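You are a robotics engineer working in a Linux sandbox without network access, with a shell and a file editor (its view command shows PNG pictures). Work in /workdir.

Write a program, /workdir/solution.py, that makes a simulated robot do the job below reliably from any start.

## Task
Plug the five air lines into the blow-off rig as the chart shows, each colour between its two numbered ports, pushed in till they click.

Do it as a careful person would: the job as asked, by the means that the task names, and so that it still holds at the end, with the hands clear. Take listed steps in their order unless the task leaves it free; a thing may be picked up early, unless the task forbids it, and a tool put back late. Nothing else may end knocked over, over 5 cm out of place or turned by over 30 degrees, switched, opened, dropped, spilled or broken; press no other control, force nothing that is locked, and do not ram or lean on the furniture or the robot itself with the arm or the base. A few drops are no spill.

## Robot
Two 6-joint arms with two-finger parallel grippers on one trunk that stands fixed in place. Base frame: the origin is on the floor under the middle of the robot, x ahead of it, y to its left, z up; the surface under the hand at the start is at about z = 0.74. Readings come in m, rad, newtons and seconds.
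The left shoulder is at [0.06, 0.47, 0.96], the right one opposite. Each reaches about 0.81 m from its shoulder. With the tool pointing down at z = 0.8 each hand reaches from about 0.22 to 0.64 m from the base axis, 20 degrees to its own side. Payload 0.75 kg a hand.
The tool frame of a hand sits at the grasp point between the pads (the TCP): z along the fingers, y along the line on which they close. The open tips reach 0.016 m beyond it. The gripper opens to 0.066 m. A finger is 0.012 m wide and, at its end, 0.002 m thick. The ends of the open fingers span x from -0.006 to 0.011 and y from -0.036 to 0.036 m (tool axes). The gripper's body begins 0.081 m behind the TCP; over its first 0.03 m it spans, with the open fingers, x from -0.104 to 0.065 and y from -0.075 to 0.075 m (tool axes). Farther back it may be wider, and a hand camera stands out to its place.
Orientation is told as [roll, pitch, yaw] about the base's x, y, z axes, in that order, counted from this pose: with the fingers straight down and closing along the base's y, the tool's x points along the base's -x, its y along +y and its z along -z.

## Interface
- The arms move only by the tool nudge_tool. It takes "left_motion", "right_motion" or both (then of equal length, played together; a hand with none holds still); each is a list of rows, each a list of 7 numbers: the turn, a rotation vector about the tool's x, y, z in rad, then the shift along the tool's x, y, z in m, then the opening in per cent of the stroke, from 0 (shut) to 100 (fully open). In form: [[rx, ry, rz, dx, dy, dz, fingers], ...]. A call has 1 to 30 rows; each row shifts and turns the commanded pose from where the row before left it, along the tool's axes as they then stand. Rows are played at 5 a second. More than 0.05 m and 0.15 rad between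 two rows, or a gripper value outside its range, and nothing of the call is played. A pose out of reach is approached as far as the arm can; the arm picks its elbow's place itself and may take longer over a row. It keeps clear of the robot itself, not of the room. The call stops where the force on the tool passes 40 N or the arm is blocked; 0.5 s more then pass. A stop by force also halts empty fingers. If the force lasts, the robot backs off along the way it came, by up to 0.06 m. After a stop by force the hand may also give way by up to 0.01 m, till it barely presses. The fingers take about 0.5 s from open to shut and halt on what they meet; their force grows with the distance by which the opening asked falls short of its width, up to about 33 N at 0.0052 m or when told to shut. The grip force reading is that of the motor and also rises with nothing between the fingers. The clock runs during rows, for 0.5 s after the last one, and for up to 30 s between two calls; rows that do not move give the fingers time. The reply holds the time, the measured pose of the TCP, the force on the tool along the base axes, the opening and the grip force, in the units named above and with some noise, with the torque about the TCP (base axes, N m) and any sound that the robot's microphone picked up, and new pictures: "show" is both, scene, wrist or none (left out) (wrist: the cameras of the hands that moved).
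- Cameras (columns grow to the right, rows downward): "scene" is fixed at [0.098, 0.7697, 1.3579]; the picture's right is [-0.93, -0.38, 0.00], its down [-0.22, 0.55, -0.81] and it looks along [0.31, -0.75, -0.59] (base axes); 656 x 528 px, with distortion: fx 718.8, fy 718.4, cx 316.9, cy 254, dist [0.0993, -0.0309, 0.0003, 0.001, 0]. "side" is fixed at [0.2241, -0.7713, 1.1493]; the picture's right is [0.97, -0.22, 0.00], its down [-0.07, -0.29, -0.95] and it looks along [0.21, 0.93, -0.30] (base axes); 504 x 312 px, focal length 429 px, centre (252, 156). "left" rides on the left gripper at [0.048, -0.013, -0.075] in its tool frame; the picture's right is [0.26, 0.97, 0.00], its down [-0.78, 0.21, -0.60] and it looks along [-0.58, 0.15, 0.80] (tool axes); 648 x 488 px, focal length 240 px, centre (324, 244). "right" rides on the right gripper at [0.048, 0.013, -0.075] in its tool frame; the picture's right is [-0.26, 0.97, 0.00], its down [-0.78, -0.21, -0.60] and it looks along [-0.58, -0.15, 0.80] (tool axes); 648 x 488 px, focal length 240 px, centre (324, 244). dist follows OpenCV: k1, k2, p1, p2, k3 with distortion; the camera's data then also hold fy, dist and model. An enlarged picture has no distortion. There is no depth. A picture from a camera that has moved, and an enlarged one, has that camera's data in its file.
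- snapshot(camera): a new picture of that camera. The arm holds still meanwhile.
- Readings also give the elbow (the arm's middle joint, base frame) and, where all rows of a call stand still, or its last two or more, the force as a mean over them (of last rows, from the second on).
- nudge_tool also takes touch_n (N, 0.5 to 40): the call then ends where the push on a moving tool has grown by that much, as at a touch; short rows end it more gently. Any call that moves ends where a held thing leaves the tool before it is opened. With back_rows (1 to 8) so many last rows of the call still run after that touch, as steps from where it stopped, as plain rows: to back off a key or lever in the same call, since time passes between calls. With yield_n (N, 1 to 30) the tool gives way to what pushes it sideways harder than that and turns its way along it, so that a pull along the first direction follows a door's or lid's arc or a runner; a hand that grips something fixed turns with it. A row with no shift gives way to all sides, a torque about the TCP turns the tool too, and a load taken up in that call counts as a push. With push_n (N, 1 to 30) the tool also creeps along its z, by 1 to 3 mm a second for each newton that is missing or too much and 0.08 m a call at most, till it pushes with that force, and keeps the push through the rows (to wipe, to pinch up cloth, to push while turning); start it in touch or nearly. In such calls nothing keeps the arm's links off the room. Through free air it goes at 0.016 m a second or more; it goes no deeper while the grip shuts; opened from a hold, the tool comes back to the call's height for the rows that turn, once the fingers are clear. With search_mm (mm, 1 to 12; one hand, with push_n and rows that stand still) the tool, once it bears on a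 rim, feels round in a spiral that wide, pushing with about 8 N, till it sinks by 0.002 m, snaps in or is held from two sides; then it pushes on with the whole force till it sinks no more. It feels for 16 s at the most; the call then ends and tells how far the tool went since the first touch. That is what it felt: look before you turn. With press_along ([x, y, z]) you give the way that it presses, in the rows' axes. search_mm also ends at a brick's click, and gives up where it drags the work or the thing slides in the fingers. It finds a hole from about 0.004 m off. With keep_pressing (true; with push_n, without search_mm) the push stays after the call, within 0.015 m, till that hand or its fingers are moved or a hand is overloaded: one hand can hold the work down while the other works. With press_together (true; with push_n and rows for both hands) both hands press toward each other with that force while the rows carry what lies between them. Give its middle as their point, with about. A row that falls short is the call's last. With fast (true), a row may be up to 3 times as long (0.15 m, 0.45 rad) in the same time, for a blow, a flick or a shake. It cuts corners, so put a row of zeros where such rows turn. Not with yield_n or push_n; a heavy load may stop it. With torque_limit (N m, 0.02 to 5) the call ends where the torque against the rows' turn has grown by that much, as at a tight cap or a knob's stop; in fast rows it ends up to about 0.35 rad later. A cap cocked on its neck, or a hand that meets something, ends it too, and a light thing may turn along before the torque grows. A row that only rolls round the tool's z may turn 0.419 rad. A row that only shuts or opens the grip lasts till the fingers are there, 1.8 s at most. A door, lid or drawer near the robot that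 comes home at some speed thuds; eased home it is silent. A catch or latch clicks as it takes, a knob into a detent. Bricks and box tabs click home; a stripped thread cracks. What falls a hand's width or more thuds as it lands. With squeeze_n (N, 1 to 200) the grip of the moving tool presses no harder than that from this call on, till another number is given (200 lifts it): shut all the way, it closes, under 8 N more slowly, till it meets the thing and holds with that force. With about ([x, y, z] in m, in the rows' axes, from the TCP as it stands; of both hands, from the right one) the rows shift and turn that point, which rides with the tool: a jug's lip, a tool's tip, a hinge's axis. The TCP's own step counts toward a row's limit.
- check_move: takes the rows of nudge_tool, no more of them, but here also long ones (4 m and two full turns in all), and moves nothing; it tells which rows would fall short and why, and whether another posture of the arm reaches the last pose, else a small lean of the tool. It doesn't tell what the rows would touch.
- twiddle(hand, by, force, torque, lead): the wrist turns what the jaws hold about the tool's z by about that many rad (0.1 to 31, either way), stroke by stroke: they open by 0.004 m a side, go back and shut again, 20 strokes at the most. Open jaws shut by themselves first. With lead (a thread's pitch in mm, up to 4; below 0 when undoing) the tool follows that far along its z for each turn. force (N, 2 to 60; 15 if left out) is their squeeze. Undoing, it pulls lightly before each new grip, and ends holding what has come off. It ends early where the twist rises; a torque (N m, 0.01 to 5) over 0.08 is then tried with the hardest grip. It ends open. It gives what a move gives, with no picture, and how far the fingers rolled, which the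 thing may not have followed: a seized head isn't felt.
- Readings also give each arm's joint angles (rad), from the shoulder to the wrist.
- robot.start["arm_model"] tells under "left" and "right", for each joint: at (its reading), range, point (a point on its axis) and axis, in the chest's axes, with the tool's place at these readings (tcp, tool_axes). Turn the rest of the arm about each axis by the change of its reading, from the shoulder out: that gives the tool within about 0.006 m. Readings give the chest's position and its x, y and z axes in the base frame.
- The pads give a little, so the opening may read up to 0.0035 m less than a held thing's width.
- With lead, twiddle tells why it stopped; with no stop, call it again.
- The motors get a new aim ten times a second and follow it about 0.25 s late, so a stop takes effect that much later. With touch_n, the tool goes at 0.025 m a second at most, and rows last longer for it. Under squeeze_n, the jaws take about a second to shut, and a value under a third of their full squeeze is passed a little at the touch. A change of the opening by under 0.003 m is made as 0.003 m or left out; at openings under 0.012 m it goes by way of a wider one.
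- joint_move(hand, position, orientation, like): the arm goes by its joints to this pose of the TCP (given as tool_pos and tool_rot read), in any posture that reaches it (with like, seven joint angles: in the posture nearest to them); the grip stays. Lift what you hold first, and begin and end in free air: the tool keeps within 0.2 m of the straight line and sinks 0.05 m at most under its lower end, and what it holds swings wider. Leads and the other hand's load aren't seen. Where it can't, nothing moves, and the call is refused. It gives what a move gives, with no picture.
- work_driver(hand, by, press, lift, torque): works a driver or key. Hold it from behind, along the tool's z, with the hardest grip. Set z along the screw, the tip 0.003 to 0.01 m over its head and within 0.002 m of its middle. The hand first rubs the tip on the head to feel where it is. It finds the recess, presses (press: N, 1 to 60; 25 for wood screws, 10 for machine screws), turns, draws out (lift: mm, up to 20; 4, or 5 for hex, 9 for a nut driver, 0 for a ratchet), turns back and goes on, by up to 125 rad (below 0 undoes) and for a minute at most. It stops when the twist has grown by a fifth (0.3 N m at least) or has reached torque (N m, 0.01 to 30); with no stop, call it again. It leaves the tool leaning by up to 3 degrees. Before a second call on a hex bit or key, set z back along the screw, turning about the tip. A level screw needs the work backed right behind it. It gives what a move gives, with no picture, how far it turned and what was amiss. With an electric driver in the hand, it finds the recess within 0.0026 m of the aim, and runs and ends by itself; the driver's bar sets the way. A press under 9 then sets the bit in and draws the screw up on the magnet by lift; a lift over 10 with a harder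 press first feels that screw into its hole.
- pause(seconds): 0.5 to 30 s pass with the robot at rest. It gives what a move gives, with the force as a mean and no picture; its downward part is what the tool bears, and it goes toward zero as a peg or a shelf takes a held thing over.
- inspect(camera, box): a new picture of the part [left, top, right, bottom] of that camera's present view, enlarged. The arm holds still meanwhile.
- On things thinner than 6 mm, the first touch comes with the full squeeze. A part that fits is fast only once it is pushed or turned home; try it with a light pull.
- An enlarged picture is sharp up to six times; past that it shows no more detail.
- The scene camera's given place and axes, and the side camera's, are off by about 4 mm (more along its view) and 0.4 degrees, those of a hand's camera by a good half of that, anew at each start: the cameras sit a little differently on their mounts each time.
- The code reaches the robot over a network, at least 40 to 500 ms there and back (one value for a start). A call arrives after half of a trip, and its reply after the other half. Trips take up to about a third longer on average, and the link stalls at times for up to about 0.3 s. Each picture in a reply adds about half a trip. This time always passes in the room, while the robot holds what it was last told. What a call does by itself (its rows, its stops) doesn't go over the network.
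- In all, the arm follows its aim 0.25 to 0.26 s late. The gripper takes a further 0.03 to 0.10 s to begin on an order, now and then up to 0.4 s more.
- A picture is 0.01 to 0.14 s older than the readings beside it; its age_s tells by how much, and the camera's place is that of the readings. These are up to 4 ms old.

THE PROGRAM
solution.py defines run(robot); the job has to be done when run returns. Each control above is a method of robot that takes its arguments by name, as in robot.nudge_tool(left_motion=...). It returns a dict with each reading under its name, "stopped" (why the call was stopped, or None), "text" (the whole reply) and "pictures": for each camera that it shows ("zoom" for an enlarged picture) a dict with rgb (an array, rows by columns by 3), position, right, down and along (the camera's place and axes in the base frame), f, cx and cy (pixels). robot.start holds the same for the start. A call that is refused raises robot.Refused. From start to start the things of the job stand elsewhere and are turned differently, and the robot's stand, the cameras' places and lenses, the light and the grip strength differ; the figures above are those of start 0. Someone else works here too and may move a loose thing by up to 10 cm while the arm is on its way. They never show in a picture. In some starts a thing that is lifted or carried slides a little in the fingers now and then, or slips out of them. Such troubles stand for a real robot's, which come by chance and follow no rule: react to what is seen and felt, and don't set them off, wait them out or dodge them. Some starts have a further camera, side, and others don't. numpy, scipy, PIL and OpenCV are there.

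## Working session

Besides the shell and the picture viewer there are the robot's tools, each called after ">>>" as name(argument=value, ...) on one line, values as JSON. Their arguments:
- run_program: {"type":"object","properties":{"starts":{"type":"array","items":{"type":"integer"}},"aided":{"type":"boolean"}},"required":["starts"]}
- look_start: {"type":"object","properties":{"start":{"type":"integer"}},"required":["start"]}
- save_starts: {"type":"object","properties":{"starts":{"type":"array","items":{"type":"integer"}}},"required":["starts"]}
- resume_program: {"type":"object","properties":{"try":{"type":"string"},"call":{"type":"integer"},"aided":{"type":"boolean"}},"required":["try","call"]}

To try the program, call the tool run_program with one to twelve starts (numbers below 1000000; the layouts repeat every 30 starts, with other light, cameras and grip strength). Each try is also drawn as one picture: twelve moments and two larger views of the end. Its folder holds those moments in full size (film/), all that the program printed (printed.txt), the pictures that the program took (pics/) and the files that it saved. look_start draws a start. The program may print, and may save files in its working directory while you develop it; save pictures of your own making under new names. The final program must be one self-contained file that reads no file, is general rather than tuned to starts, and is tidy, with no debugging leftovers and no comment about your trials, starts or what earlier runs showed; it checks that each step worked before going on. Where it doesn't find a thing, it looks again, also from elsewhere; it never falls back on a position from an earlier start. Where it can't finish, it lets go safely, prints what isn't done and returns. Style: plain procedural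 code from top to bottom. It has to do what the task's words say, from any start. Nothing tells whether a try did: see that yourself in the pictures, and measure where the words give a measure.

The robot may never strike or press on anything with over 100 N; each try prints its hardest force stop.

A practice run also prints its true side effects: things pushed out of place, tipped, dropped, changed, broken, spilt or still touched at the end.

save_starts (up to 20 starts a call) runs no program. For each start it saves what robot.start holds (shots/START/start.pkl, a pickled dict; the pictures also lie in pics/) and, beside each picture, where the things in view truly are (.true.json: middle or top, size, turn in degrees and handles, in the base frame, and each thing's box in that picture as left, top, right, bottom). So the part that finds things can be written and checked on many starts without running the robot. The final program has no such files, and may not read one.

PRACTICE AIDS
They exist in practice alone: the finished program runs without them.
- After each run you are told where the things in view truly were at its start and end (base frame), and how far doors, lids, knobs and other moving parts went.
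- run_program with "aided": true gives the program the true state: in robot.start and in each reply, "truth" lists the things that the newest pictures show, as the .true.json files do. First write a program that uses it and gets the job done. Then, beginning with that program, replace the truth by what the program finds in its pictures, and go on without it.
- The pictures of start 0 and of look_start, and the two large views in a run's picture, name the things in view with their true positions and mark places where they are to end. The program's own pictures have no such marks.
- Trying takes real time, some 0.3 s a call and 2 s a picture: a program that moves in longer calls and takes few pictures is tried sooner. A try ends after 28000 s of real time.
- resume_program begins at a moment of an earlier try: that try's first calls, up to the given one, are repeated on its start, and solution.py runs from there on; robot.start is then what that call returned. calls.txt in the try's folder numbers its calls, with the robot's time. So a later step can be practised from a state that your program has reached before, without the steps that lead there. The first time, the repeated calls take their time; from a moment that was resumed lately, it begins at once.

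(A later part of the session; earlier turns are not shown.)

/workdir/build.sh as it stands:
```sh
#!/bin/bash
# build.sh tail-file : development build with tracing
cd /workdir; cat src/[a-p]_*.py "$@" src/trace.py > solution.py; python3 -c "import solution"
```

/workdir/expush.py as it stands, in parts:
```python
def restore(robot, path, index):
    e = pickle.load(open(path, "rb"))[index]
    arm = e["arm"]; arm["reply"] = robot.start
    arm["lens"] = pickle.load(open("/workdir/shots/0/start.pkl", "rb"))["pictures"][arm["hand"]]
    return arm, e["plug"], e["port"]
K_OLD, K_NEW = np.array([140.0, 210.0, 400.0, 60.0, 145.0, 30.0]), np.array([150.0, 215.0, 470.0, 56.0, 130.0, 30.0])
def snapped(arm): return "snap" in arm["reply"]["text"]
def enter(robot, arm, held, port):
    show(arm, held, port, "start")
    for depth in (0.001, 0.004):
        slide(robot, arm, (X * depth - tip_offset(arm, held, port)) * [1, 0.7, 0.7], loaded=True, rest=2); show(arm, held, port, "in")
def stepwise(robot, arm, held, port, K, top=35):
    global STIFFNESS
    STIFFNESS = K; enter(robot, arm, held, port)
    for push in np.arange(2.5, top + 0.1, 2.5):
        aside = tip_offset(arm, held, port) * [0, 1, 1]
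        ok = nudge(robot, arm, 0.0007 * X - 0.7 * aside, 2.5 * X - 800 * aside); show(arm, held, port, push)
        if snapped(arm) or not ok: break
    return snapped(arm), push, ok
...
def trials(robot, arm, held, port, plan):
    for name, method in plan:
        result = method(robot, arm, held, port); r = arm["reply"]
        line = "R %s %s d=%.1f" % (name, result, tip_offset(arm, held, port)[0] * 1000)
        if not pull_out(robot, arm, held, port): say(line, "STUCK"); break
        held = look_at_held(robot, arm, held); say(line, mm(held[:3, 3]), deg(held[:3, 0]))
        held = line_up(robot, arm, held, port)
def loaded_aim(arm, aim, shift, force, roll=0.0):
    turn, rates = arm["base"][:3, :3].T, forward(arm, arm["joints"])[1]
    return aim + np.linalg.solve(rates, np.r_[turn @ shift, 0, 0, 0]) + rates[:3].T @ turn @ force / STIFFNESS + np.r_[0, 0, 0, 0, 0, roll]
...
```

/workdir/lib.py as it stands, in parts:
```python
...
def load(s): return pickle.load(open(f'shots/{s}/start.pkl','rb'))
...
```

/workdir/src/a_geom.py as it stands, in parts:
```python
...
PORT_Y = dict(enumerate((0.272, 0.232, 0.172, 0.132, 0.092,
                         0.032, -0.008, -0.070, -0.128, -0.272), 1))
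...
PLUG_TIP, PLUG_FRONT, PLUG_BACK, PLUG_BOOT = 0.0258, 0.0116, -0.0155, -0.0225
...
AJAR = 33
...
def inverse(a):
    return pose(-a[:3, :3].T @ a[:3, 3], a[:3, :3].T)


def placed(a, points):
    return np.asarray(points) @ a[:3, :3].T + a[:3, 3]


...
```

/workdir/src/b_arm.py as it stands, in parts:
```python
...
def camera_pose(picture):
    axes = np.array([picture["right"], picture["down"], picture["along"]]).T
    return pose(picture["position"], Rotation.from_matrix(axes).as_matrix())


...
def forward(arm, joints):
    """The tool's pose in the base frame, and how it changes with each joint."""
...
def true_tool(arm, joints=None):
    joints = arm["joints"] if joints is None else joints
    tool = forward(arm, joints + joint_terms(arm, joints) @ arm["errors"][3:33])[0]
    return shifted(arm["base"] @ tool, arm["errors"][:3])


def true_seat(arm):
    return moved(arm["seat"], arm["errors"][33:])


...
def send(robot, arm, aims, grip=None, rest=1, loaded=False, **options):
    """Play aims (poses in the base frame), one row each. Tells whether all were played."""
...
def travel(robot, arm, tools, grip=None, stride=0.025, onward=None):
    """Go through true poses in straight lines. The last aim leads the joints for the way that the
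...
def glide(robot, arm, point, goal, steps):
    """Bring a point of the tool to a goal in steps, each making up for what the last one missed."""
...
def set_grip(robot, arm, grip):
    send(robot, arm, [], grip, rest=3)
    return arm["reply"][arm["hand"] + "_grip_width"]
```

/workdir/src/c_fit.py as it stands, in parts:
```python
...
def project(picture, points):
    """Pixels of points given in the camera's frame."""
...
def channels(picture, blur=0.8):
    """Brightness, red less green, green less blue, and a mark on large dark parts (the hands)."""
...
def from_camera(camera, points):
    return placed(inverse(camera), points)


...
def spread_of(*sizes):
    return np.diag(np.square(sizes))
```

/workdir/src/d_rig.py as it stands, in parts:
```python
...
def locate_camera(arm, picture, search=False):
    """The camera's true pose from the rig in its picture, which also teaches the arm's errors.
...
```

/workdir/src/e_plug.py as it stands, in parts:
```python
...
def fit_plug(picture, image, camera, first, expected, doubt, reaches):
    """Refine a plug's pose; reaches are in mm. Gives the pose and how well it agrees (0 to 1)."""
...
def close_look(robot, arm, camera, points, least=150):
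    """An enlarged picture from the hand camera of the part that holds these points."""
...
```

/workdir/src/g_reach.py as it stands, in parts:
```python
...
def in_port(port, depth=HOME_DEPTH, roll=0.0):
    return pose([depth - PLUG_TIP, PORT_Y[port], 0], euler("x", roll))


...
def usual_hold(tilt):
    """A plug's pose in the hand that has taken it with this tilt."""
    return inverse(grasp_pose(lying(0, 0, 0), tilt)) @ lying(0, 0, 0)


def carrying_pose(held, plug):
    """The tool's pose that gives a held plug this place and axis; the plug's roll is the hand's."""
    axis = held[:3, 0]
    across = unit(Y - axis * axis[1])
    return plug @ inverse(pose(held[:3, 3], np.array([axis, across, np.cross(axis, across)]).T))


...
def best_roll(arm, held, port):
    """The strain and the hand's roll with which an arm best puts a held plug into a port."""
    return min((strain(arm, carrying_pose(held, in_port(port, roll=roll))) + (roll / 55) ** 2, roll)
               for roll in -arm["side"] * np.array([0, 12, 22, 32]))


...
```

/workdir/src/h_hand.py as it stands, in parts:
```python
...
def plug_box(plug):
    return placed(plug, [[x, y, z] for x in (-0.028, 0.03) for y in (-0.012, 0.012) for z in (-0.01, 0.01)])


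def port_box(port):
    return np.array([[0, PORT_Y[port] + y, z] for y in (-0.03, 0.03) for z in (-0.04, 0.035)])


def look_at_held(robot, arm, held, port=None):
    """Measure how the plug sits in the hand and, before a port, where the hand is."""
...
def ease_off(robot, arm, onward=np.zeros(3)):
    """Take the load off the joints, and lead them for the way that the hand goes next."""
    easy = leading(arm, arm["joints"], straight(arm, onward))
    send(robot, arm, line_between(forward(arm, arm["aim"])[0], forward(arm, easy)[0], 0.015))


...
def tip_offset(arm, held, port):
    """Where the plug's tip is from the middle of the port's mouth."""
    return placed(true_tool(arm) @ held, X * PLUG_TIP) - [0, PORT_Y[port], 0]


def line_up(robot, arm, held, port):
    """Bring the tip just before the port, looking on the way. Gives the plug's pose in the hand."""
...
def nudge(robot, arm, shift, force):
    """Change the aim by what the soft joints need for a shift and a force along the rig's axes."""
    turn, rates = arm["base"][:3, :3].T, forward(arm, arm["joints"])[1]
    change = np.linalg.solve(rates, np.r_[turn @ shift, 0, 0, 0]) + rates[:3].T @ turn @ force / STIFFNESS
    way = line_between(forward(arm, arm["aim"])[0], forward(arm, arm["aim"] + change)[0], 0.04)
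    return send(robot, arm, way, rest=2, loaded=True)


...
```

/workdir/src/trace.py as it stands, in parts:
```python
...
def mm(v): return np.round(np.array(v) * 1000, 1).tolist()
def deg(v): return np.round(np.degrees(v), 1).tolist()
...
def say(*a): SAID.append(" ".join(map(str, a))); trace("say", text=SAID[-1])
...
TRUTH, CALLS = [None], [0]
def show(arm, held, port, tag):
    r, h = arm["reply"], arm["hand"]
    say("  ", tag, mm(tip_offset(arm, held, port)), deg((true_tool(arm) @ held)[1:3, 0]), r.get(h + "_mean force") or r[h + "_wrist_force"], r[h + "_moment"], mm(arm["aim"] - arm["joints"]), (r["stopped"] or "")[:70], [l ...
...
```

```bash
cd /workdir; d=$(ls -d runs/* | tail -1); grep "^R " $d/say.txt; sed -n 1,30p $d/say.txt | cut -c1-130
```

```text
R roll (False, 25.0, False) d=11.7 [0.1, -0.1, 12.7] [-54.0, -0.6, 19.2]
R side (False, 22.5, False) d=10.8 [0.2, -0.1, 12.7] [-53.6, -0.5, 20.2]
R up (True, 27.5, True) d=15.5 [0.2, -0.0, 12.5] [-55.1, 0.2, 15.6]
R brisk (False, 32, False) d=9.9 [1.0, -0.1, 12.6] [-55.0, 0.3, 16.1]
R roll (False, 20.0, False) d=10.2 [1.4, -0.1, 12.5] [-54.6, -0.5, 17.2]
R side (False, 17.5, False) d=9.9 [1.9, -0.1, 12.5] [-54.0, 0.0, 19.2]
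   start [-2.7, -0.5, 0.2] [-0.3, 0.2] [-15.1, 11.9, 1.7] [-0.22, -0.28, -0.02] [-4.0, 0.3, 0.9, 5.6, -0.3, 1.0]  []
   in [1.1, -0.5, 0.2] [-0.2, 0.2] [-14.99, 12.18, 2.25] [-0.21, -0.27, -0.03] [-4.2, -0.1, 1.8, 4.5, 0.5, -0.2]  []
   in [3.6, 0.1, -0.2] [-0.1, 0.1] [-15.43, 12.52, 2.46] [-0.19, -0.24, -0.03] [-4.3, -0.4, 2.5, 4.4, -2.6, -0.5]  []
   2.5 [4.1, 0.1, -0.1] [-0.1, 0.1] [-16.81, 12.36, 1.66] [-0.28, -0.16, -0.04] [-11.6, -3.5, 3.5, 5.0, -9.9, -5.1]  []
   5.0 [4.6, 0.1, -0.2] [-0.2, -0.0] [-18.02, 10.06, 1.88] [-0.01, -0.02, -0.15] [-16.5, -4.7, 0.6, -4.1, -11.5, 0.1]  []
   7.5 [7.0, -0.1, -0.1] [-0.4, 0.2] [-15.65, 6.13, 1.24] [0.27, 0.39, -0.12] [-20.9, -9.6, 3.3, -7.2, -11.5, 4.7]  []
   10.0 [9.1, -0.1, -0.1] [-0.6, 0.5] [-9.36, -0.61, 0.94] [0.12, 0.45, -0.06] [-26.1, -12.3, 1.5, -10.3, -7.6, 8.8]  []
   12.5 [9.6, -0.1, 0.0] [-0.6, 0.5] [-20.43, 5.8, -0.56] [-0.22, -0.18, -0.24] [-32.9, -13.7, 0.2, -13.8, -11.0, 8.8]  []
   15.0 [9.9, -0.3, 0.2] [-0.7, 0.5] [-27.16, 9.32, -0.72] [-0.33, -0.05, -0.18] [-40.5, -14.8, -0.4, -16.4, -15.8, 8.5]  []
   17.5 [10.4, -0.4, 0.2] [-0.8, 0.6] [-17.61, -1.5, 1.69] [0.29, 0.4, -0.13] [-48.3, -15.0, -3.2, -19.2, -15.6, 8.6]  []
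   20.0 [10.8, -0.5, 0.2] [-1.0, 0.6] [-26.71, 3.47, 0.22] [0.0, -0.01, -0.27] [-56.5, -16.1, -3.0, -23.5, -20.0, 11.3]  []
   22.5 [11.3, -0.3, 0.1] [-0.8, 0.6] [-28.95, 2.71, 0.94] [-0.17, 0.16, -0.16] [-64.6, -16.4, -5.3, -28.0, -20.3, 6.7]  []
  STOP nudge_tool stopped in row 7 (left hand): the force on the tool passed its limit at 40 N (the readings are from after the st
   25.0 [11.7, -0.2, 0.1] [-1.3, 0.6] [1.5, -1.7, 1.9] [-0.09, -0.13, 0.1] [0.0, 0.0, 0.0, 0.0, 0.0, 0.0] stopped in row 7 (left h
   out [11.5, -0.1, 0.0] [-1.5, 0.8] [13.8, -10.6, -5.1] [0.18, 0.25, 0.1] [2.2, -25.3, 7.1, -0.8, -3.7, 4.1]  []
   out [11.4, -0.0, 0.2] [-1.4, 0.9] [17.96, -12.65, -5.71] [0.24, 0.11, 0.07] [8.7, -23.6, 8.2, 3.8, 2.0, 2.5]  []
   out [11.1, -0.0, 0.3] [-1.4, 0.9] [15.23, -7.37, -6.36] [-0.15, -0.3, -0.05] [15.8, -21.5, 10.2, 5.8, 5.5, 4.0]  []
   out [7.5, -0.1, 0.4] [-1.4, 0.6] [16.75, -7.78, -2.97] [-0.06, -0.22, 0.04] [19.0, -13.1, 2.4, 8.6, 7.2, 3.2]  []
 held 0.66 [0.8, 0.1, -0.1] [0.0, 1.5, -0.9] [] tip [-8.7, 32.8, -0.0] [-1.3, -1.0]
R roll (False, 25.0, False) d=11.7 [0.1, -0.1, 12.7] [-54.0, -0.6, 19.2]
 roll -12 0.05 [0.74, 0.73, 1.41, -0.15, 0.64, 0.9]
 held 0.64 [-0.0, -0.0, 0.1] [-0.1, 0.1, 0.1] [(44, 0.57, [-0.1, -0.1, 0.0])] tip [-24.0, 2.2, 1.9] [0.1, -0.2]
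 held 0.61 [0.0, -0.0, -0.0] [-0.1, 0.0, -0.0] [(47, 0.69, [-0.0, -0.0, 0.1])] tip [-10.3, -1.4, -0.2] [0.2, 0.1]
 held 0.6 [-0.1, 0.0, 0.2] [-0.1, -0.4, 0.2] [(52, 0.55, [0.1, 0.0, -0.0])] tip [-2.6, 0.4, 0.5] [0.1, 0.4]
   start [-2.6, 0.4, 0.5] [0.1, 0.4] [-14.9, 12.0, 2.3] [-0.19, -0.26, 0.0] [-4.3, 10.3, -3.0, 4.6, 0.9, -7.9]  []
   in [1.3, -0.1, -0.2] [0.1, 0.4] [-14.58, 11.88, 2.14] [-0.21, -0.28, -0.01] [-4.2, 8.6, -0.9, 4.4, 0.5, -7.5]  []
   in [3.5, 0.0, -0.5] [0.0, 0.3] [-15.07, 11.94, 2.82] [-0.19, -0.29, -0.05] [-4.2, 8.9, -2.9, 2.3, 1.8, -4.3]  []
   2.5 [4.6, 0.1, -0.5] [-0.2, 0.0] [-13.7, 8.23, 1.89] [0.21, 0.39, 0.03] [-8.9, 2.6, 4.0, -7.4, -11.4, 5.4]  []
   5.0 [6.0, -0.3, -0.4] [-0.2, 0.0] [-14.54, 6.85, 0.84] [0.29, 0.49, 0.03] [-13.4, -1.4, 3.5, -15.8, -10.8, 9.3]  []
   7.5 [8.4, 0.4, 0.2] [-0.1, 0.4] [-9.6, 1.48, -0.6] [0.2, 0.52, 0.0] [-19.5, -4.8, 2.8, -11.5, -8.5, 2.9]  []
```

```bash
cd /workdir; cat > exp5.py <<'E'
def peek(robot, arm, port, name):
    st = pickle.load(open("/workdir/shots/0/start.pkl", "rb")); ims = []
    for cam, half in (("scene", 45), ("side", 40)):
        p = st["pictures"][cam]; u, v = project(p, from_camera(camera_pose(p), placed(inverse(arm["base"]), [[-0.01, PORT_Y[port], 0.015]])))[0]
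        r = robot.inspect(camera=cam, box=[int(u - half * 1.25), int(v - half), int(u + half * 1.25), int(v + half)])
        ims.append(cv2.resize(r["pictures"]["zoom"]["rgb"], (640, 512)))
    ims.append(cv2.resize(close_look(robot, arm, true_tool(arm) @ true_seat(arm), plug_box(in_port(port)))["rgb"][::-1, ::-1], (640, 512)))
    say("R truth", name, [(t["centre"], t["yaw"]) for t in TRUTH[0] or [] if t["centre"][2] > 0.77])
    cv2.imwrite(name + ".png", np.hstack(ims)[..., ::-1])
def job(robot):
    arm, held, port = restore(robot, "/workdir/runs/014_start0/log.pkl", 66)
    peek(robot, arm, port, "k0")
    say("R", stepwise(robot, arm, held, port, K_NEW, 22.5), mm(tip_offset(arm, held, port)))
    peek(robot, arm, port, "k1")
E
./build.sh expush.py exp5.py
```

```text
(no output)
```

>>> resume_program(try="014_start0", call=46, aided=true)

```text
start 0: the program ran to its end; ended at 110 s after 17 calls; force stops 0; side effects: ar green line b is still touched; picture: runs/017_start0/film.png
truly, at the start (base frame, m): green air line middle [0.302, 0.312, 0.743]; green air plug middle [0.425, 0.311, 0.747], turned 78.0 degrees; green air plug middle [0.415, 0.264, 0.747], turned 78.0 degrees; blue air line middle [0.321, 0.208, 0.743]; blue air plug middle [0.444, 0.201, 0.747], turned 76.0 degrees; blue air plug middle [0.432, 0.155, 0.747], turned 76.0 degrees; yellow air line middle [0.342, 0.015, 0.743]; yellow air plug middle [0.428, 0.103, 0.747], turned 129.0 degrees; yellow air plug middle [0.453, 0.063, 0.747], turned 125.0 degrees; red air line middle [0.348, -0.113, 0.743]; red air plug middle [0.429, -0.02, 0.747], turned 124.0 degrees; red air plug middle [0.459, -0.059, 0.747], turned 127.0 degrees; black air line middle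 [0.305, -0.088, 0.745]; black air plug middle [0.422, -0.127, 0.747], turned 61.0 degrees; black air plug middle [0.398, -0.169, 0.747], turned 59.0 degrees; bored steel block middle [0.342, -0.335, 0.758], turned -87.0 degrees
truly, at the end (base frame, m): green air line middle [0.382, 0.156, 0.754]; green air plug middle [0.428, 0.309, 0.747], turned 140.0 degrees; green air plug middle [0.527, 0.09, 0.781], turned 90.0 degrees; blue air line middle [0.321, 0.208, 0.743]; blue air plug middle [0.444, 0.201, 0.747], turned 76.0 degrees; blue air plug middle [0.432, 0.155, 0.747], turned 76.0 degrees; yellow air line middle [0.342, 0.015, 0.743]; yellow air plug middle [0.428, 0.103, 0.747], turned 129.0 degrees; yellow air plug middle [0.453, 0.063, 0.747], turned 125.0 degrees; red air line middle [0.348, -0.113, 0.743]; red air plug middle [0.429, -0.02, 0.747], turned 124.0 degrees; red air plug middle [0.459, -0.059, 0.747], turned 127.0 degrees; black air line middle [0.305, -0.088, 0.745]; black air plug middle [0.422, -0.127, 0.747], turned 61.0 degrees; black air plug middle [0.398, -0.169, 0.747], turned 59.0 degrees; air line chart middle [0.734, 0.06, 0.873], turned -91.0 degrees
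```

```bash
cd /workdir; d=$(ls -d runs/* | tail -1); grep "^R " $d/say.txt; python3 -c "
import cv2,numpy as np
cv2.imwrite('v/a.png',np.vstack([cv2.imread('$d/k0.png'),cv2.imread('$d/k1.png')]))"
```

```text
R truth k0 [([0.514, 0.089, 0.781], 90.0)]
R (False, np.float64(22.5), True) [10.6, -0.4, -0.1]
R truth k1 [([0.527, 0.09, 0.781], 90.0)]
```

View /workdir/v/a.png

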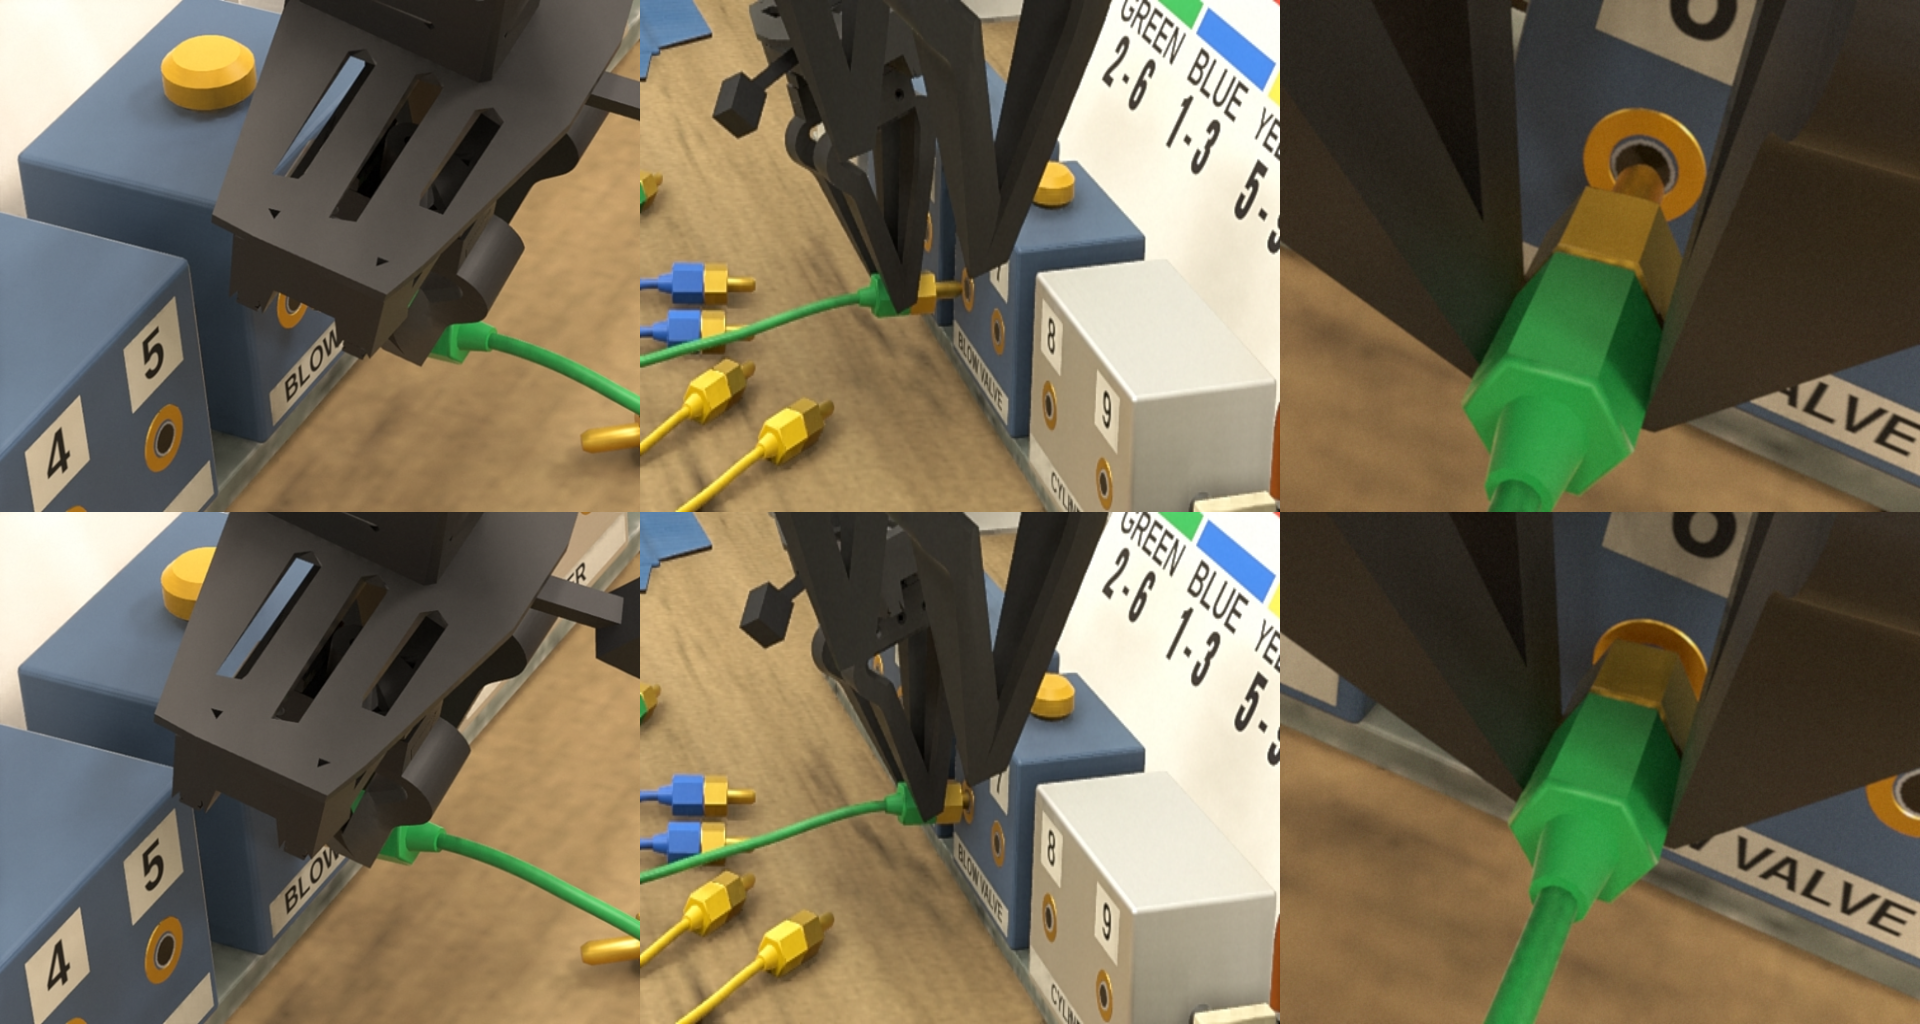

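```bash
cd /workdir; cat >> expush.py <<'E'
def biased(robot, arm, held, port, y, z, top=30):
    enter(robot, arm, held, port); ds = []
    for push in np.arange(2.5, top + 0.1, 2.5):
        aside = tip_offset(arm, held, port) * [0, 1, 1] - np.array([0, y, z]) / 1000
        ok = nudge(robot, arm, 0.0007 * X - 0.7 * aside, 2.5 * X - 800 * aside); show(arm, held, port, push)
        ds.append(mm(tip_offset(arm, held, port)))
        if snapped(arm) or not ok: break
    return snapped(arm), float(push), ok, [d[0] for d in ds[3:]], ds[-2][1:]
E
cat > exp5.py <<'E'
def job(robot):
    arm, held, port = restore(robot, "/workdir/runs/014_start0/log.pkl", 66)
    trials(robot, arm, held, port, [(str(b), lambda *a, b=b: biased(*a, *b)) for b in ((0, -0.8), (0.8, 0), (-0.8, 0), (0, 0.8), (0, -1.6), (-0.8, -0.8), (0.8, -0.8), (0, 0))])
E
./build.sh expush.py exp5.py
```

```text
(no output)
```

>>> resume_program(try="014_start0", call=46)

```text
start 0: the program crashed; ended at 223 s after 108 calls; force stops 3, the hardest at 40 N; side effects: ar green line b is still touched; picture: runs/018_start0/film.png
truly, at the start (base frame, m): green air line middle [0.302, 0.312, 0.743]; green air plug middle [0.425, 0.311, 0.747], turned 78.0 degrees; green air plug middle [0.415, 0.264, 0.747], turned 78.0 degrees; blue air line middle [0.321, 0.208, 0.743]; blue air plug middle [0.444, 0.201, 0.747], turned 76.0 degrees; blue air plug middle [0.432, 0.155, 0.747], turned 76.0 degrees; yellow air line middle [0.342, 0.015, 0.743]; yellow air plug middle [0.428, 0.103, 0.747], turned 129.0 degrees; yellow air plug middle [0.453, 0.063, 0.747], turned 125.0 degrees; red air line middle [0.348, -0.113, 0.743]; red air plug middle [0.429, -0.02, 0.747], turned 124.0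 degrees; red air plug middle [0.459, -0.059, 0.747], turned 127.0 degrees; black air line middle [0.305, -0.088, 0.745]; black air plug middle [0.422, -0.127, 0.747], turned 61.0 degrees; black air plug middle [0.398, -0.169, 0.747], turned 59.0 degrees; bored steel block middle [0.342, -0.335, 0.758], turned -87.0 degrees
truly, at the end (base frame, m): green air line middle [0.365, 0.159, 0.758]; green air plug middle [0.429, 0.308, 0.747], turned 148.0 degrees; green air plug middle [0.495, 0.089, 0.783], turned 92.0 degrees; blue air line middle [0.321, 0.208, 0.743]; blue air plug middle [0.444, 0.201, 0.747], turned 76.0 degrees; blue air plug middle [0.432, 0.155, 0.747], turned 76.0 degrees; yellow air line middle [0.342, 0.015, 0.743]; yellow air plug middle [0.428, 0.103, 0.747], turned 129.0 degrees; yellow air plug middle [0.453, 0.063, 0.747], turned 125.0 degrees; red air line middle [0.348, -0.113, 0.743]; red air plug middle [0.429, -0.02, 0.747], turned 124.0 degrees; red air plug middle [0.459, -0.059, 0.747], turned 127.0 degrees; black air line middle [0.305, -0.088, 0.745]; black air plug middle [0.422, -0.127, 0.747], turned 61.0 degrees; black air plug middle [0.398, -0.169, 0.747], turned 59.0 degrees; bored steel block middle [0.342, -0.335, 0.758], turned -87.0 degrees

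Traceback (most recent call last):
  File "solution.py", line 1365, in run
    try: job(Watch(robot))
         ~~~^^^^^^^^^^^^^^
  File "solution.py", line 1328, in job
    trials(robot, arm, held, port, [(str(b), lambda *a, b=b: biased(*a, *b)) for b in ((0, -0.8), (0.8, 0), (-0.8, 0), (0, 0.8), (0, -1.6), (-0.8, -0.8), (0.8, -0.8), (0, 0))])
    ~~~~~~^^^^^^^^^^^^^^^^^^^^^^^^^^^^^^^^^^^^^^^^^^^^^^^^^^^^^^^^^^^^^^^^^^^^^^^^^^^^^^^^^^^^^^^^^^^^^^^^^^^^^^^^^^^^^^^^^^^^^^^^^^^^^^^^^^^^^^^^^^^^^^^^^^^^^^^^^^^^^^^^^^^^^^
  File "solution.py", line 1299, in trials
    held = line_up(robot, arm, held, port)
  File "solution.py", line 1135, in line_up
    held = look_at_held(robot, arm, held, port)
  File "solution.py", line 1042, in look_at_held
    raise Trouble("the plug sits badly in the hand")
<run_path>.Trouble: the plug sits badly in the hand
```

```bash
cd /workdir; d=$(ls -d runs/* | tail -1); grep "^R " $d/say.txt
```

```text
R (0, -0.8) (True, 22.5, True, [9.0, 9.9, 10.8, 11.2, 12.8, 15.0], [-0.3, -0.4]) d=15.0 [-1.0, -0.0, 12.2] [-56.2, 0.9, 11.0]
R (0.8, 0) (False, 20.0, False, [6.1, 7.4, 7.9, 8.9, 8.9], [1.0, 0.6]) d=8.9 [-0.8, -0.1, 11.6] [-57.0, 0.9, 6.0]
R (-0.8, 0) (False, 20.0, False, [8.2, 8.4, 8.8, 8.9, 8.9], [-0.3, -0.5]) d=8.9 [-0.4, -0.0, 11.2] [-57.0, 0.1, 5.6]
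R (0, 0.8) (False, 15.0, False, [8.4, 9.0, 9.3], [1.4, 1.9]) d=9.3 [0.5, 0.0, 11.9] [-57.1, -0.4, 4.4]
```

```bash
cd /workdir; cat > exp5.py <<'E'
def job(robot):
    arm, held, port = restore(robot, "/workdir/runs/014_start0/log.pkl", 66)
    st = pickle.load(open("/workdir/shots/0/start.pkl", "rb")); p = st["pictures"]["side"]
    u, v = project(p, from_camera(camera_pose(p), placed(inverse(arm["base"]), [[-0.022, PORT_Y[port], 0.0]])))[0]
    ims = []
    def peek(text):
        im = robot.inspect(camera="side", box=[int(u - 20), int(v - 12), int(u + 20), int(v + 13)])["pictures"]["zoom"]["rgb"].copy()
        for y in range(0, im.shape[0], 30): im[y, ::4] = 255
        cv2.putText(im, text, (5, 20), 0, 0.6, (255, 255, 255), 2); ims.append(im)
        try: look_at_held(robot, arm, held, port)
        except Trouble: pass
    peek("before"); enter(robot, arm, held, port); peek("in")
    for push in np.arange(2.5, 22.6, 2.5):
        aside = tip_offset(arm, held, port) * [0, 1, 1]
        ok = nudge(robot, arm, 0.0007 * X - 0.7 * aside, 2.5 * X - 800 * aside); show(arm, held, port, push)
        if push in (7.5, 12.5, 17.5, 22.5): peek(str(push))
    cv2.imwrite("k.png", np.vstack([np.hstack(ims[:3]), np.hstack(ims[3:])])[..., ::-1])
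E
./build.sh expush.py exp5.py
```

```text
(no output)
```

>>> resume_program(try="014_start0", call=46)

```text
start 0: the program ran to its end; ended at 113 s after 23 calls; force stops 0; side effects: ar green line b is still touched; picture: runs/019_start0/film.png
truly, at the start (base frame, m): green air line middle [0.302, 0.312, 0.743]; green air plug middle [0.425, 0.311, 0.747], turned 78.0 degrees; green air plug middle [0.415, 0.264, 0.747], turned 78.0 degrees; blue air line middle [0.321, 0.208, 0.743]; blue air plug middle [0.444, 0.201, 0.747], turned 76.0 degrees; blue air plug middle [0.432, 0.155, 0.747], turned 76.0 degrees; yellow air line middle [0.342, 0.015, 0.743]; yellow air plug middle [0.428, 0.103, 0.747], turned 129.0 degrees; yellow air plug middle [0.453, 0.063, 0.747], turned 125.0 degrees; red air line middle [0.348, -0.113, 0.743]; red air plug middle [0.429, -0.02, 0.747], turned 124.0 degrees; red air plug middle [0.459, -0.059, 0.747], turned 127.0 degrees; black air line middle [0.305, -0.088, 0.745]; black air plug middle [0.422, -0.127, 0.747], turned 61.0 degrees; black air plug middle [0.398, -0.169, 0.747], turned 59.0 degrees; bored steel block middle [0.342, -0.335, 0.758], turned -87.0 degrees
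truly, at the end (base frame, m): green air line middle [0.382, 0.156, 0.754]; green air plug middle [0.428, 0.309, 0.747], turned 140.0 degrees; green air plug middle [0.527, 0.09, 0.781], turned 90.0 degrees; blue air line middle [0.321, 0.208, 0.743]; blue air plug middle [0.444, 0.201, 0.747], turned 76.0 degrees; blue air plug middle [0.432, 0.155, 0.747], turned 76.0 degrees; yellow air line middle [0.342, 0.015, 0.743]; yellow air plug middle [0.428, 0.103, 0.747], turned 129.0 degrees; yellow air plug middle [0.453, 0.063, 0.747], turned 125.0 degrees; red air line middle [0.348, -0.113, 0.743]; red air plug middle [0.429, -0.02, 0.747], turned 124.0 degrees; red air plug middle [0.459, -0.059, 0.747], turned 127.0 degrees; black air line middle [0.305, -0.088, 0.745]; black air plug middle [0.422, -0.127, 0.747], turned 61.0 degrees; black air plug middle [0.398, -0.169, 0.747], turned 59.0 degrees; air line chart middle [0.734, 0.06, 0.873], turned -91.0 degrees
```

```bash
cd /workdir; d=$(ls -d runs/* | tail -1); cut -c1-130 $d/say.txt; cp $d/k.png v/a.png
```

```text
 held 0.61 [-0.1, 0.0, 0.1] [-0.1, -0.1, -0.0] [(45, 0.55, [0.3, -0.0, 0.1])] tip [-2.5, -0.5, 0.1] [-0.2, 0.2]
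   start [-2.6, -0.5, 0.2] [-0.2, 0.2] [-15.1, 11.9, 1.7] [-0.22, -0.28, -0.02] [-4.0, 0.3, 0.9, 5.6, -0.3, 1.0]  []
   in [1.1, -0.1, 0.2] [-0.1, 0.2] [-15.01, 12.23, 2.24] [-0.21, -0.27, -0.03] [-3.8, 1.2, -0.9, 5.6, 2.6, -0.6]  []
   in [3.6, 0.1, -0.1] [-0.1, 0.1] [-15.25, 12.5, 2.43] [-0.19, -0.24, -0.03] [-3.9, 0.6, 1.2, 4.2, -2.3, -0.1]  []
 held 0.58 [0.2, -0.0, -0.2] [-0.2, 1.4, -0.4] [(47, 0.53, [-0.1, -0.1, -0.1])] tip [3.3, 0.2, -0.7] [0.1, -1.4]
   2.5 [4.1, 0.2, -0.5] [-0.0, 0.1] [-16.48, 11.75, 1.51] [-0.24, -0.14, -0.09] [-11.2, -2.9, 1.4, 6.0, -7.6, -5.4]  []
   5.0 [5.3, -0.2, -0.1] [-0.0, -0.1] [-20.35, 12.6, 1.31] [-0.17, -0.22, -0.05] [-15.5, -7.4, 4.4, -3.6, -13.8, -1.2]  []
   7.5 [7.6, -0.0, -0.1] [-0.1, 0.2] [-18.78, 8.94, 1.14] [0.19, 0.4, -0.1] [-20.6, -10.9, 4.9, -7.0, -11.8, 1.3]  []
 held 0.57 [1.4, -0.2, -1.1] [0.2, 7.8, -2.1] [(57, 0.51, [0.1, 0.2, 0.1])] tip [5.7, 0.0, -3.0] [0.2, -7.8]
   10.0 [8.5, -0.1, 0.0] [-0.4, 0.3] [-16.91, 5.44, -0.71] [-0.17, 0.2, -0.14] [-27.0, -12.0, 2.1, -9.2, -12.3, 6.8]  []
   12.5 [8.8, -0.2, 0.1] [-0.4, 0.4] [-14.55, 1.8, -0.27] [0.22, 0.52, -0.09] [-34.6, -12.0, -2.4, -10.5, -11.8, 3.8]  []
 held 0.54 [1.0, -0.1, -0.7] [0.1, 6.6, -1.8] [(54, 0.6, [-0.0, 0.3, 0.1])] tip [7.5, 0.1, -2.6] [-0.1, -6.3]
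   15.0 [9.4, 0.0, 0.1] [-0.4, 0.4] [-25.29, 8.53, -0.94] [-0.18, -0.14, -0.24] [-41.0, -12.7, -4.3, -14.6, -14.1, 3.7]  []
   17.5 [9.6, 0.0, 0.1] [-0.4, 0.4] [-27.03, 7.27, -1.46] [-0.31, 0.06, -0.17] [-47.8, -12.6, -8.2, -18.2, -15.5, 2.8]  []
 held 0.55 [-0.3, 0.1, 0.6] [-0.2, -0.0, -0.2] [(53, 0.59, [-0.1, 0.1, 0.0])] tip [10.0, 0.2, -0.4] [-0.1, 0.4]
   20.0 [10.0, -0.1, -0.1] [-0.2, 0.3] [-23.92, 2.73, -0.47] [0.17, 0.65, -0.06] [-54.5, -14.8, -7.2, -22.2, -21.1, -1.9]  []
   22.5 [10.5, -0.3, -0.1] [-0.5, 0.4] [-34.89, 9.2, -0.66] [-0.19, -0.18, -0.19] [-61.1, -15.4, -11.6, -27.0, -19.8, 4.3]  []
 held 0.56 [-0.0, 0.1, 0.3] [-0.1, 1.5, -0.3] [(54, 0.49, [0.0, 0.3, 0.2])] tip [10.6, -0.2, -1.0] [-0.4, -1.1]
```

View /workdir/v/a.png

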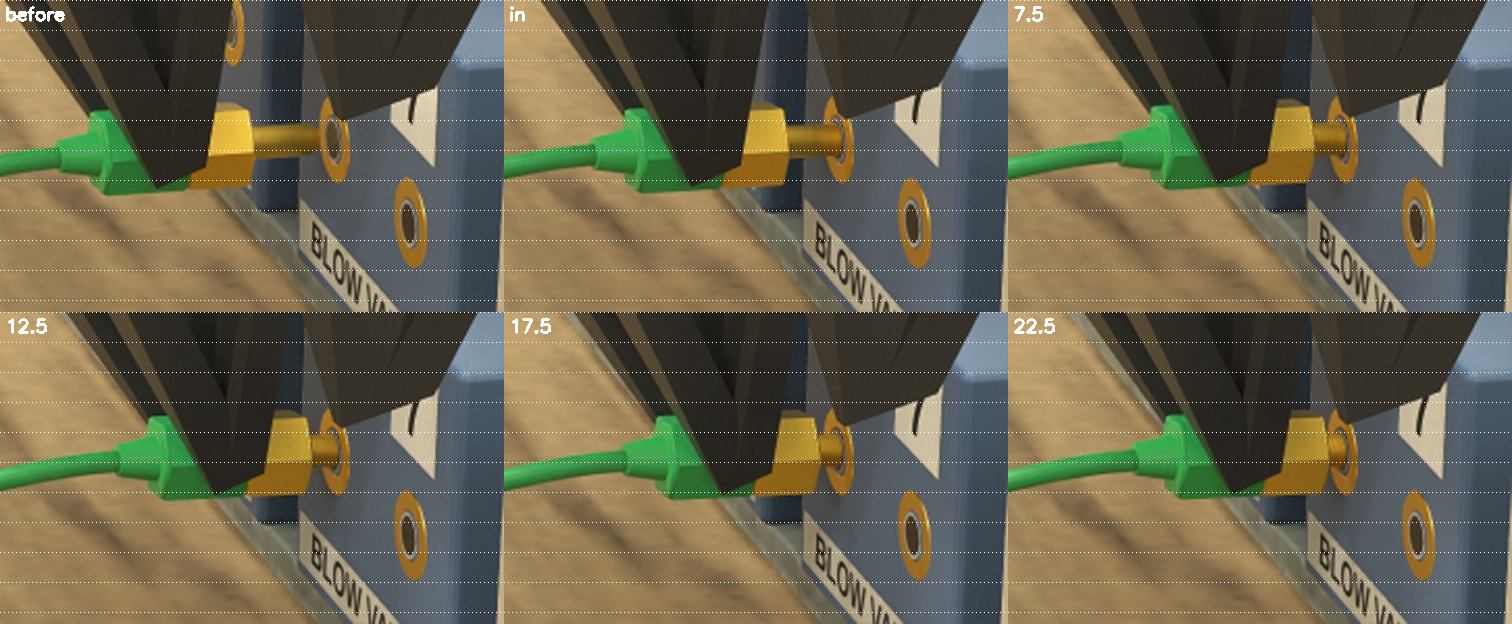

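```bash
cd /workdir; cat >> expush.py <<'E'
def pull_to(robot, arm, held, port):
    ease_off(robot, arm, -X)
    for i in range(14):
        offset = tip_offset(arm, held, port); show(arm, held, port, "out")
        if offset[0] < 0.0085: break
        if not nudge(robot, arm, -0.0005 * X - 0.7 * offset * [0, 1, 1], -2.5 * X - 800 * offset * [0, 1, 1]): ease_off(robot, arm, -X)
    ease_off(robot, arm, -X)
def seen_depth(robot, arm, port, roll):
    picture = close_look(robot, arm, true_tool(arm) @ true_seat(arm), np.r_[plug_box(in_port(port, 0.008)), port_box(port)])
    camera = locate_camera(arm, picture)[0]; image = channels(picture)
    fits = [fit_plug(picture, image, camera, in_port(port, d, roll), in_port(port, d, roll), spread_of(0.003, 0.0004, 0.0004, 0.2, 0.01, 0.01), (2, 1.5, 1, 0.7, 0.5)) for d in (0.002, 0.005, 0.008, 0.011, 0.014)]
    plug, score = max(fits, key=lambda f: f[1]); say(" depth", mm(placed(plug, X * PLUG_TIP) - [0, PORT_Y[port], 0]), round(score, 2))
    return placed(plug, X * PLUG_TIP)[0]
def regrip(robot, arm, held, port, tilt, roll):
    pull_to(robot, arm, held, port)
    depth = tip_offset(arm, held, port)[0]
    if depth < 0.003: 
        glide(robot, arm, placed(held, X * PLUG_TIP), np.array([-0.008, PORT_Y[port], 0]), 3); return look_at_held(robot, arm, held)
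    set_grip(robot, arm, AJAR + 3)
    depth = seen_depth(robot, arm, port, roll); held = usual_hold(tilt)
    travel(robot, arm, [carrying_pose(held, in_port(port, depth + 0.004, roll))], onward=-X)
    for i in range(3): glide(robot, arm, placed(held, X * PLUG_TIP), np.array([depth + 0.001 * (2 - i), PORT_Y[port], 0]), 1)
    set_grip(robot, arm, 0)
    glide(robot, arm, placed(held, X * PLUG_TIP), np.array([-0.006, PORT_Y[port], 0]), 5)
    return look_at_held(robot, arm, held)
def trials(robot, arm, held, port, plan, tilt=20):
    roll = best_roll(arm, held, port)[1]
    for name, method in plan:
        before = (mm(held[:3, 3]), deg(held[2:3, 0]))
        result = method(robot, arm, held, port)
        say("R %s %s d=%.1f" % (name, result, tip_offset(arm, held, port)[0] * 1000), *before)
        held = line_up(robot, arm, regrip(robot, arm, held, port, tilt, roll), port)
def play(robot, arm, steps):
    aims = [forward(arm, loaded_aim(arm, arm["aim"], s * X, f * X))[0] for s, f in steps]
    return send(robot, arm, aims, rest=2, loaded=True)
def ramped(robot, arm, held, port, top=28, rows=8):
    enter(robot, arm, held, port)
    ok = play(robot, arm, [(0.008 * t, top * t) for t in np.linspace(0, 1, rows + 1)[1:]]); show(arm, held, port, top)
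    return snapped(arm), top, ok
def taps(robot, arm, held, port):
    r = biased(robot, arm, held, port, 0, 0, 15); ds = []
    for push in (17.5, 20, 22.5, 25, 27.5, 30):
        if snapped(arm): break
        aside = tip_offset(arm, held, port) * [0, 1, 1]
        nudge(robot, arm, -0.7 * aside, -800 * aside)
        ok = play(robot, arm, [(0, -8), (0.0007, 2.5), (0, -8), (0.0007, 2.5)]); show(arm, held, port, push); ds.append(mm(tip_offset(arm, held, port))[0])
        if not ok: break
    return snapped(arm), push, ok, ds
E
cat > exp5.py <<'E'
def job(robot):
    arm, held, port = restore(robot, "/workdir/runs/014_start0/log.pkl", 66)
    try: trials(robot, arm, held, port, [("taps", taps), ("ramp", ramped), ("base", lambda *a: biased(*a, 0, 0)), ("low", lambda *a: biased(*a, 0, -0.8))] * 3)
    except Trouble as t: say("R trouble", t)
E
./build.sh expush.py exp5.py
```

```text
(no output)
```

>>> resume_program(try="014_start0", call=46)

```text
start 0: the program ran to its end; ended at 468 s after 298 calls; force stops 5, the hardest at 40 N; side effects: none; picture: runs/020_start0/film.png
truly, at the start (base frame, m): green air line middle [0.302, 0.312, 0.743]; green air plug middle [0.425, 0.311, 0.747], turned 78.0 degrees; green air plug middle [0.415, 0.264, 0.747], turned 78.0 degrees; blue air line middle [0.321, 0.208, 0.743]; blue air plug middle [0.444, 0.201, 0.747], turned 76.0 degrees; blue air plug middle [0.432, 0.155, 0.747], turned 76.0 degrees; yellow air line middle [0.342, 0.015, 0.743]; yellow air plug middle [0.428, 0.103, 0.747], turned 129.0 degrees; yellow air plug middle [0.453, 0.063, 0.747], turned 125.0 degrees; red air line middle [0.348, -0.113, 0.743]; red air plug middle [0.429, -0.02, 0.747], turned 124.0 degrees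; red air plug middle [0.459, -0.059, 0.747], turned 127.0 degrees; black air line middle [0.305, -0.088, 0.745]; black air plug middle [0.422, -0.127, 0.747], turned 61.0 degrees; black air plug middle [0.398, -0.169, 0.747], turned 59.0 degrees; bored steel block middle [0.342, -0.335, 0.758], turned -87.0 degrees
truly, at the end (base frame, m): green air line middle [0.377, 0.156, 0.749]; green air plug middle [0.429, 0.308, 0.747], turned 148.0 degrees; green air plug middle [0.516, 0.081, 0.748], turned 80.0 degrees; blue air line middle [0.321, 0.208, 0.743]; blue air plug middle [0.444, 0.201, 0.747], turned 76.0 degrees; blue air plug middle [0.432, 0.155, 0.747], turned 76.0 degrees; yellow air line middle [0.342, 0.015, 0.743]; yellow air plug middle [0.428, 0.103, 0.747], turned 129.0 degrees; yellow air plug middle [0.453, 0.063, 0.747], turned 125.0 degrees; red air line middle [0.348, -0.113, 0.743]; red air plug middle [0.429, -0.02, 0.747], turned 124.0 degrees; red air plug middle [0.459, -0.059, 0.747], turned 127.0 degrees; black air line middle [0.305, -0.088, 0.745]; black air plug middle [0.422, -0.127, 0.747], turned 61.0 degrees; black air plug middle [0.398, -0.169, 0.747], turned 59.0 degrees; air line chart middle [0.734, 0.06, 0.873], turned -91.0 degrees
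```

```bash
cd /workdir; d=$(ls -d runs/* | tail -1); grep -E "^R |depth" $d/say.txt
```

```text
R taps (False, 25, False, [10.1, 10.7, 11.2, 11.0]) d=11.0 [-0.7, -0.2, 12.8] [17.7]
 depth [5.1, 0.1, -0.6] 0.66
R ramp (False, 28, False) d=10.5 [-1.8, -0.2, 15.7] [15.7]
 depth [4.8, 0.1, -0.6] 0.66
R base (False, 22.5, False, [8.8, 8.9, 9.2, 9.6, 11.4, 11.7], [0.0, -0.2]) d=11.7 [-1.5, -0.1, 16.2] [15.1]
 depth [5.4, 0.2, -0.6] 0.63
R low (True, 25.0, True, [9.0, 9.9, 10.3, 10.6, 11.3, 12.9, 15.6], [-0.3, -0.7]) d=15.6 [-2.8, -0.3, 15.7] [14.9]
 depth [4.1, -0.0, -0.6] 0.64
R taps (False, 30, True, [10.6, 13.7, 15.5, 15.7, 15.8, 15.9]) d=15.9 [-1.6, -0.2, 16.0] [15.4]
 depth [4.4, -0.2, -0.5] 0.61
R ramp (False, 28, False) d=10.3 [-2.6, -0.1, 15.0] [15.3]
 depth [4.9, 0.1, -0.6] 0.66
R base (False, 22.5, False, [6.3, 8.6, 8.9, 9.4, 9.8, 10.1], [0.3, 0.8]) d=10.1 [-2.7, -0.3, 15.4] [15.3]
 depth [4.9, 0.6, -0.1] 0.37
R low (True, 20.0, True, [9.5, 10.8, 11.6, 14.1, 15.9], [0.5, 0.2]) d=15.9 [-2.3, -0.1, 14.6] [18.3]
 depth [16.3, 0.1, -0.0] 0.18
R trouble the plug sits badly in the hand
```

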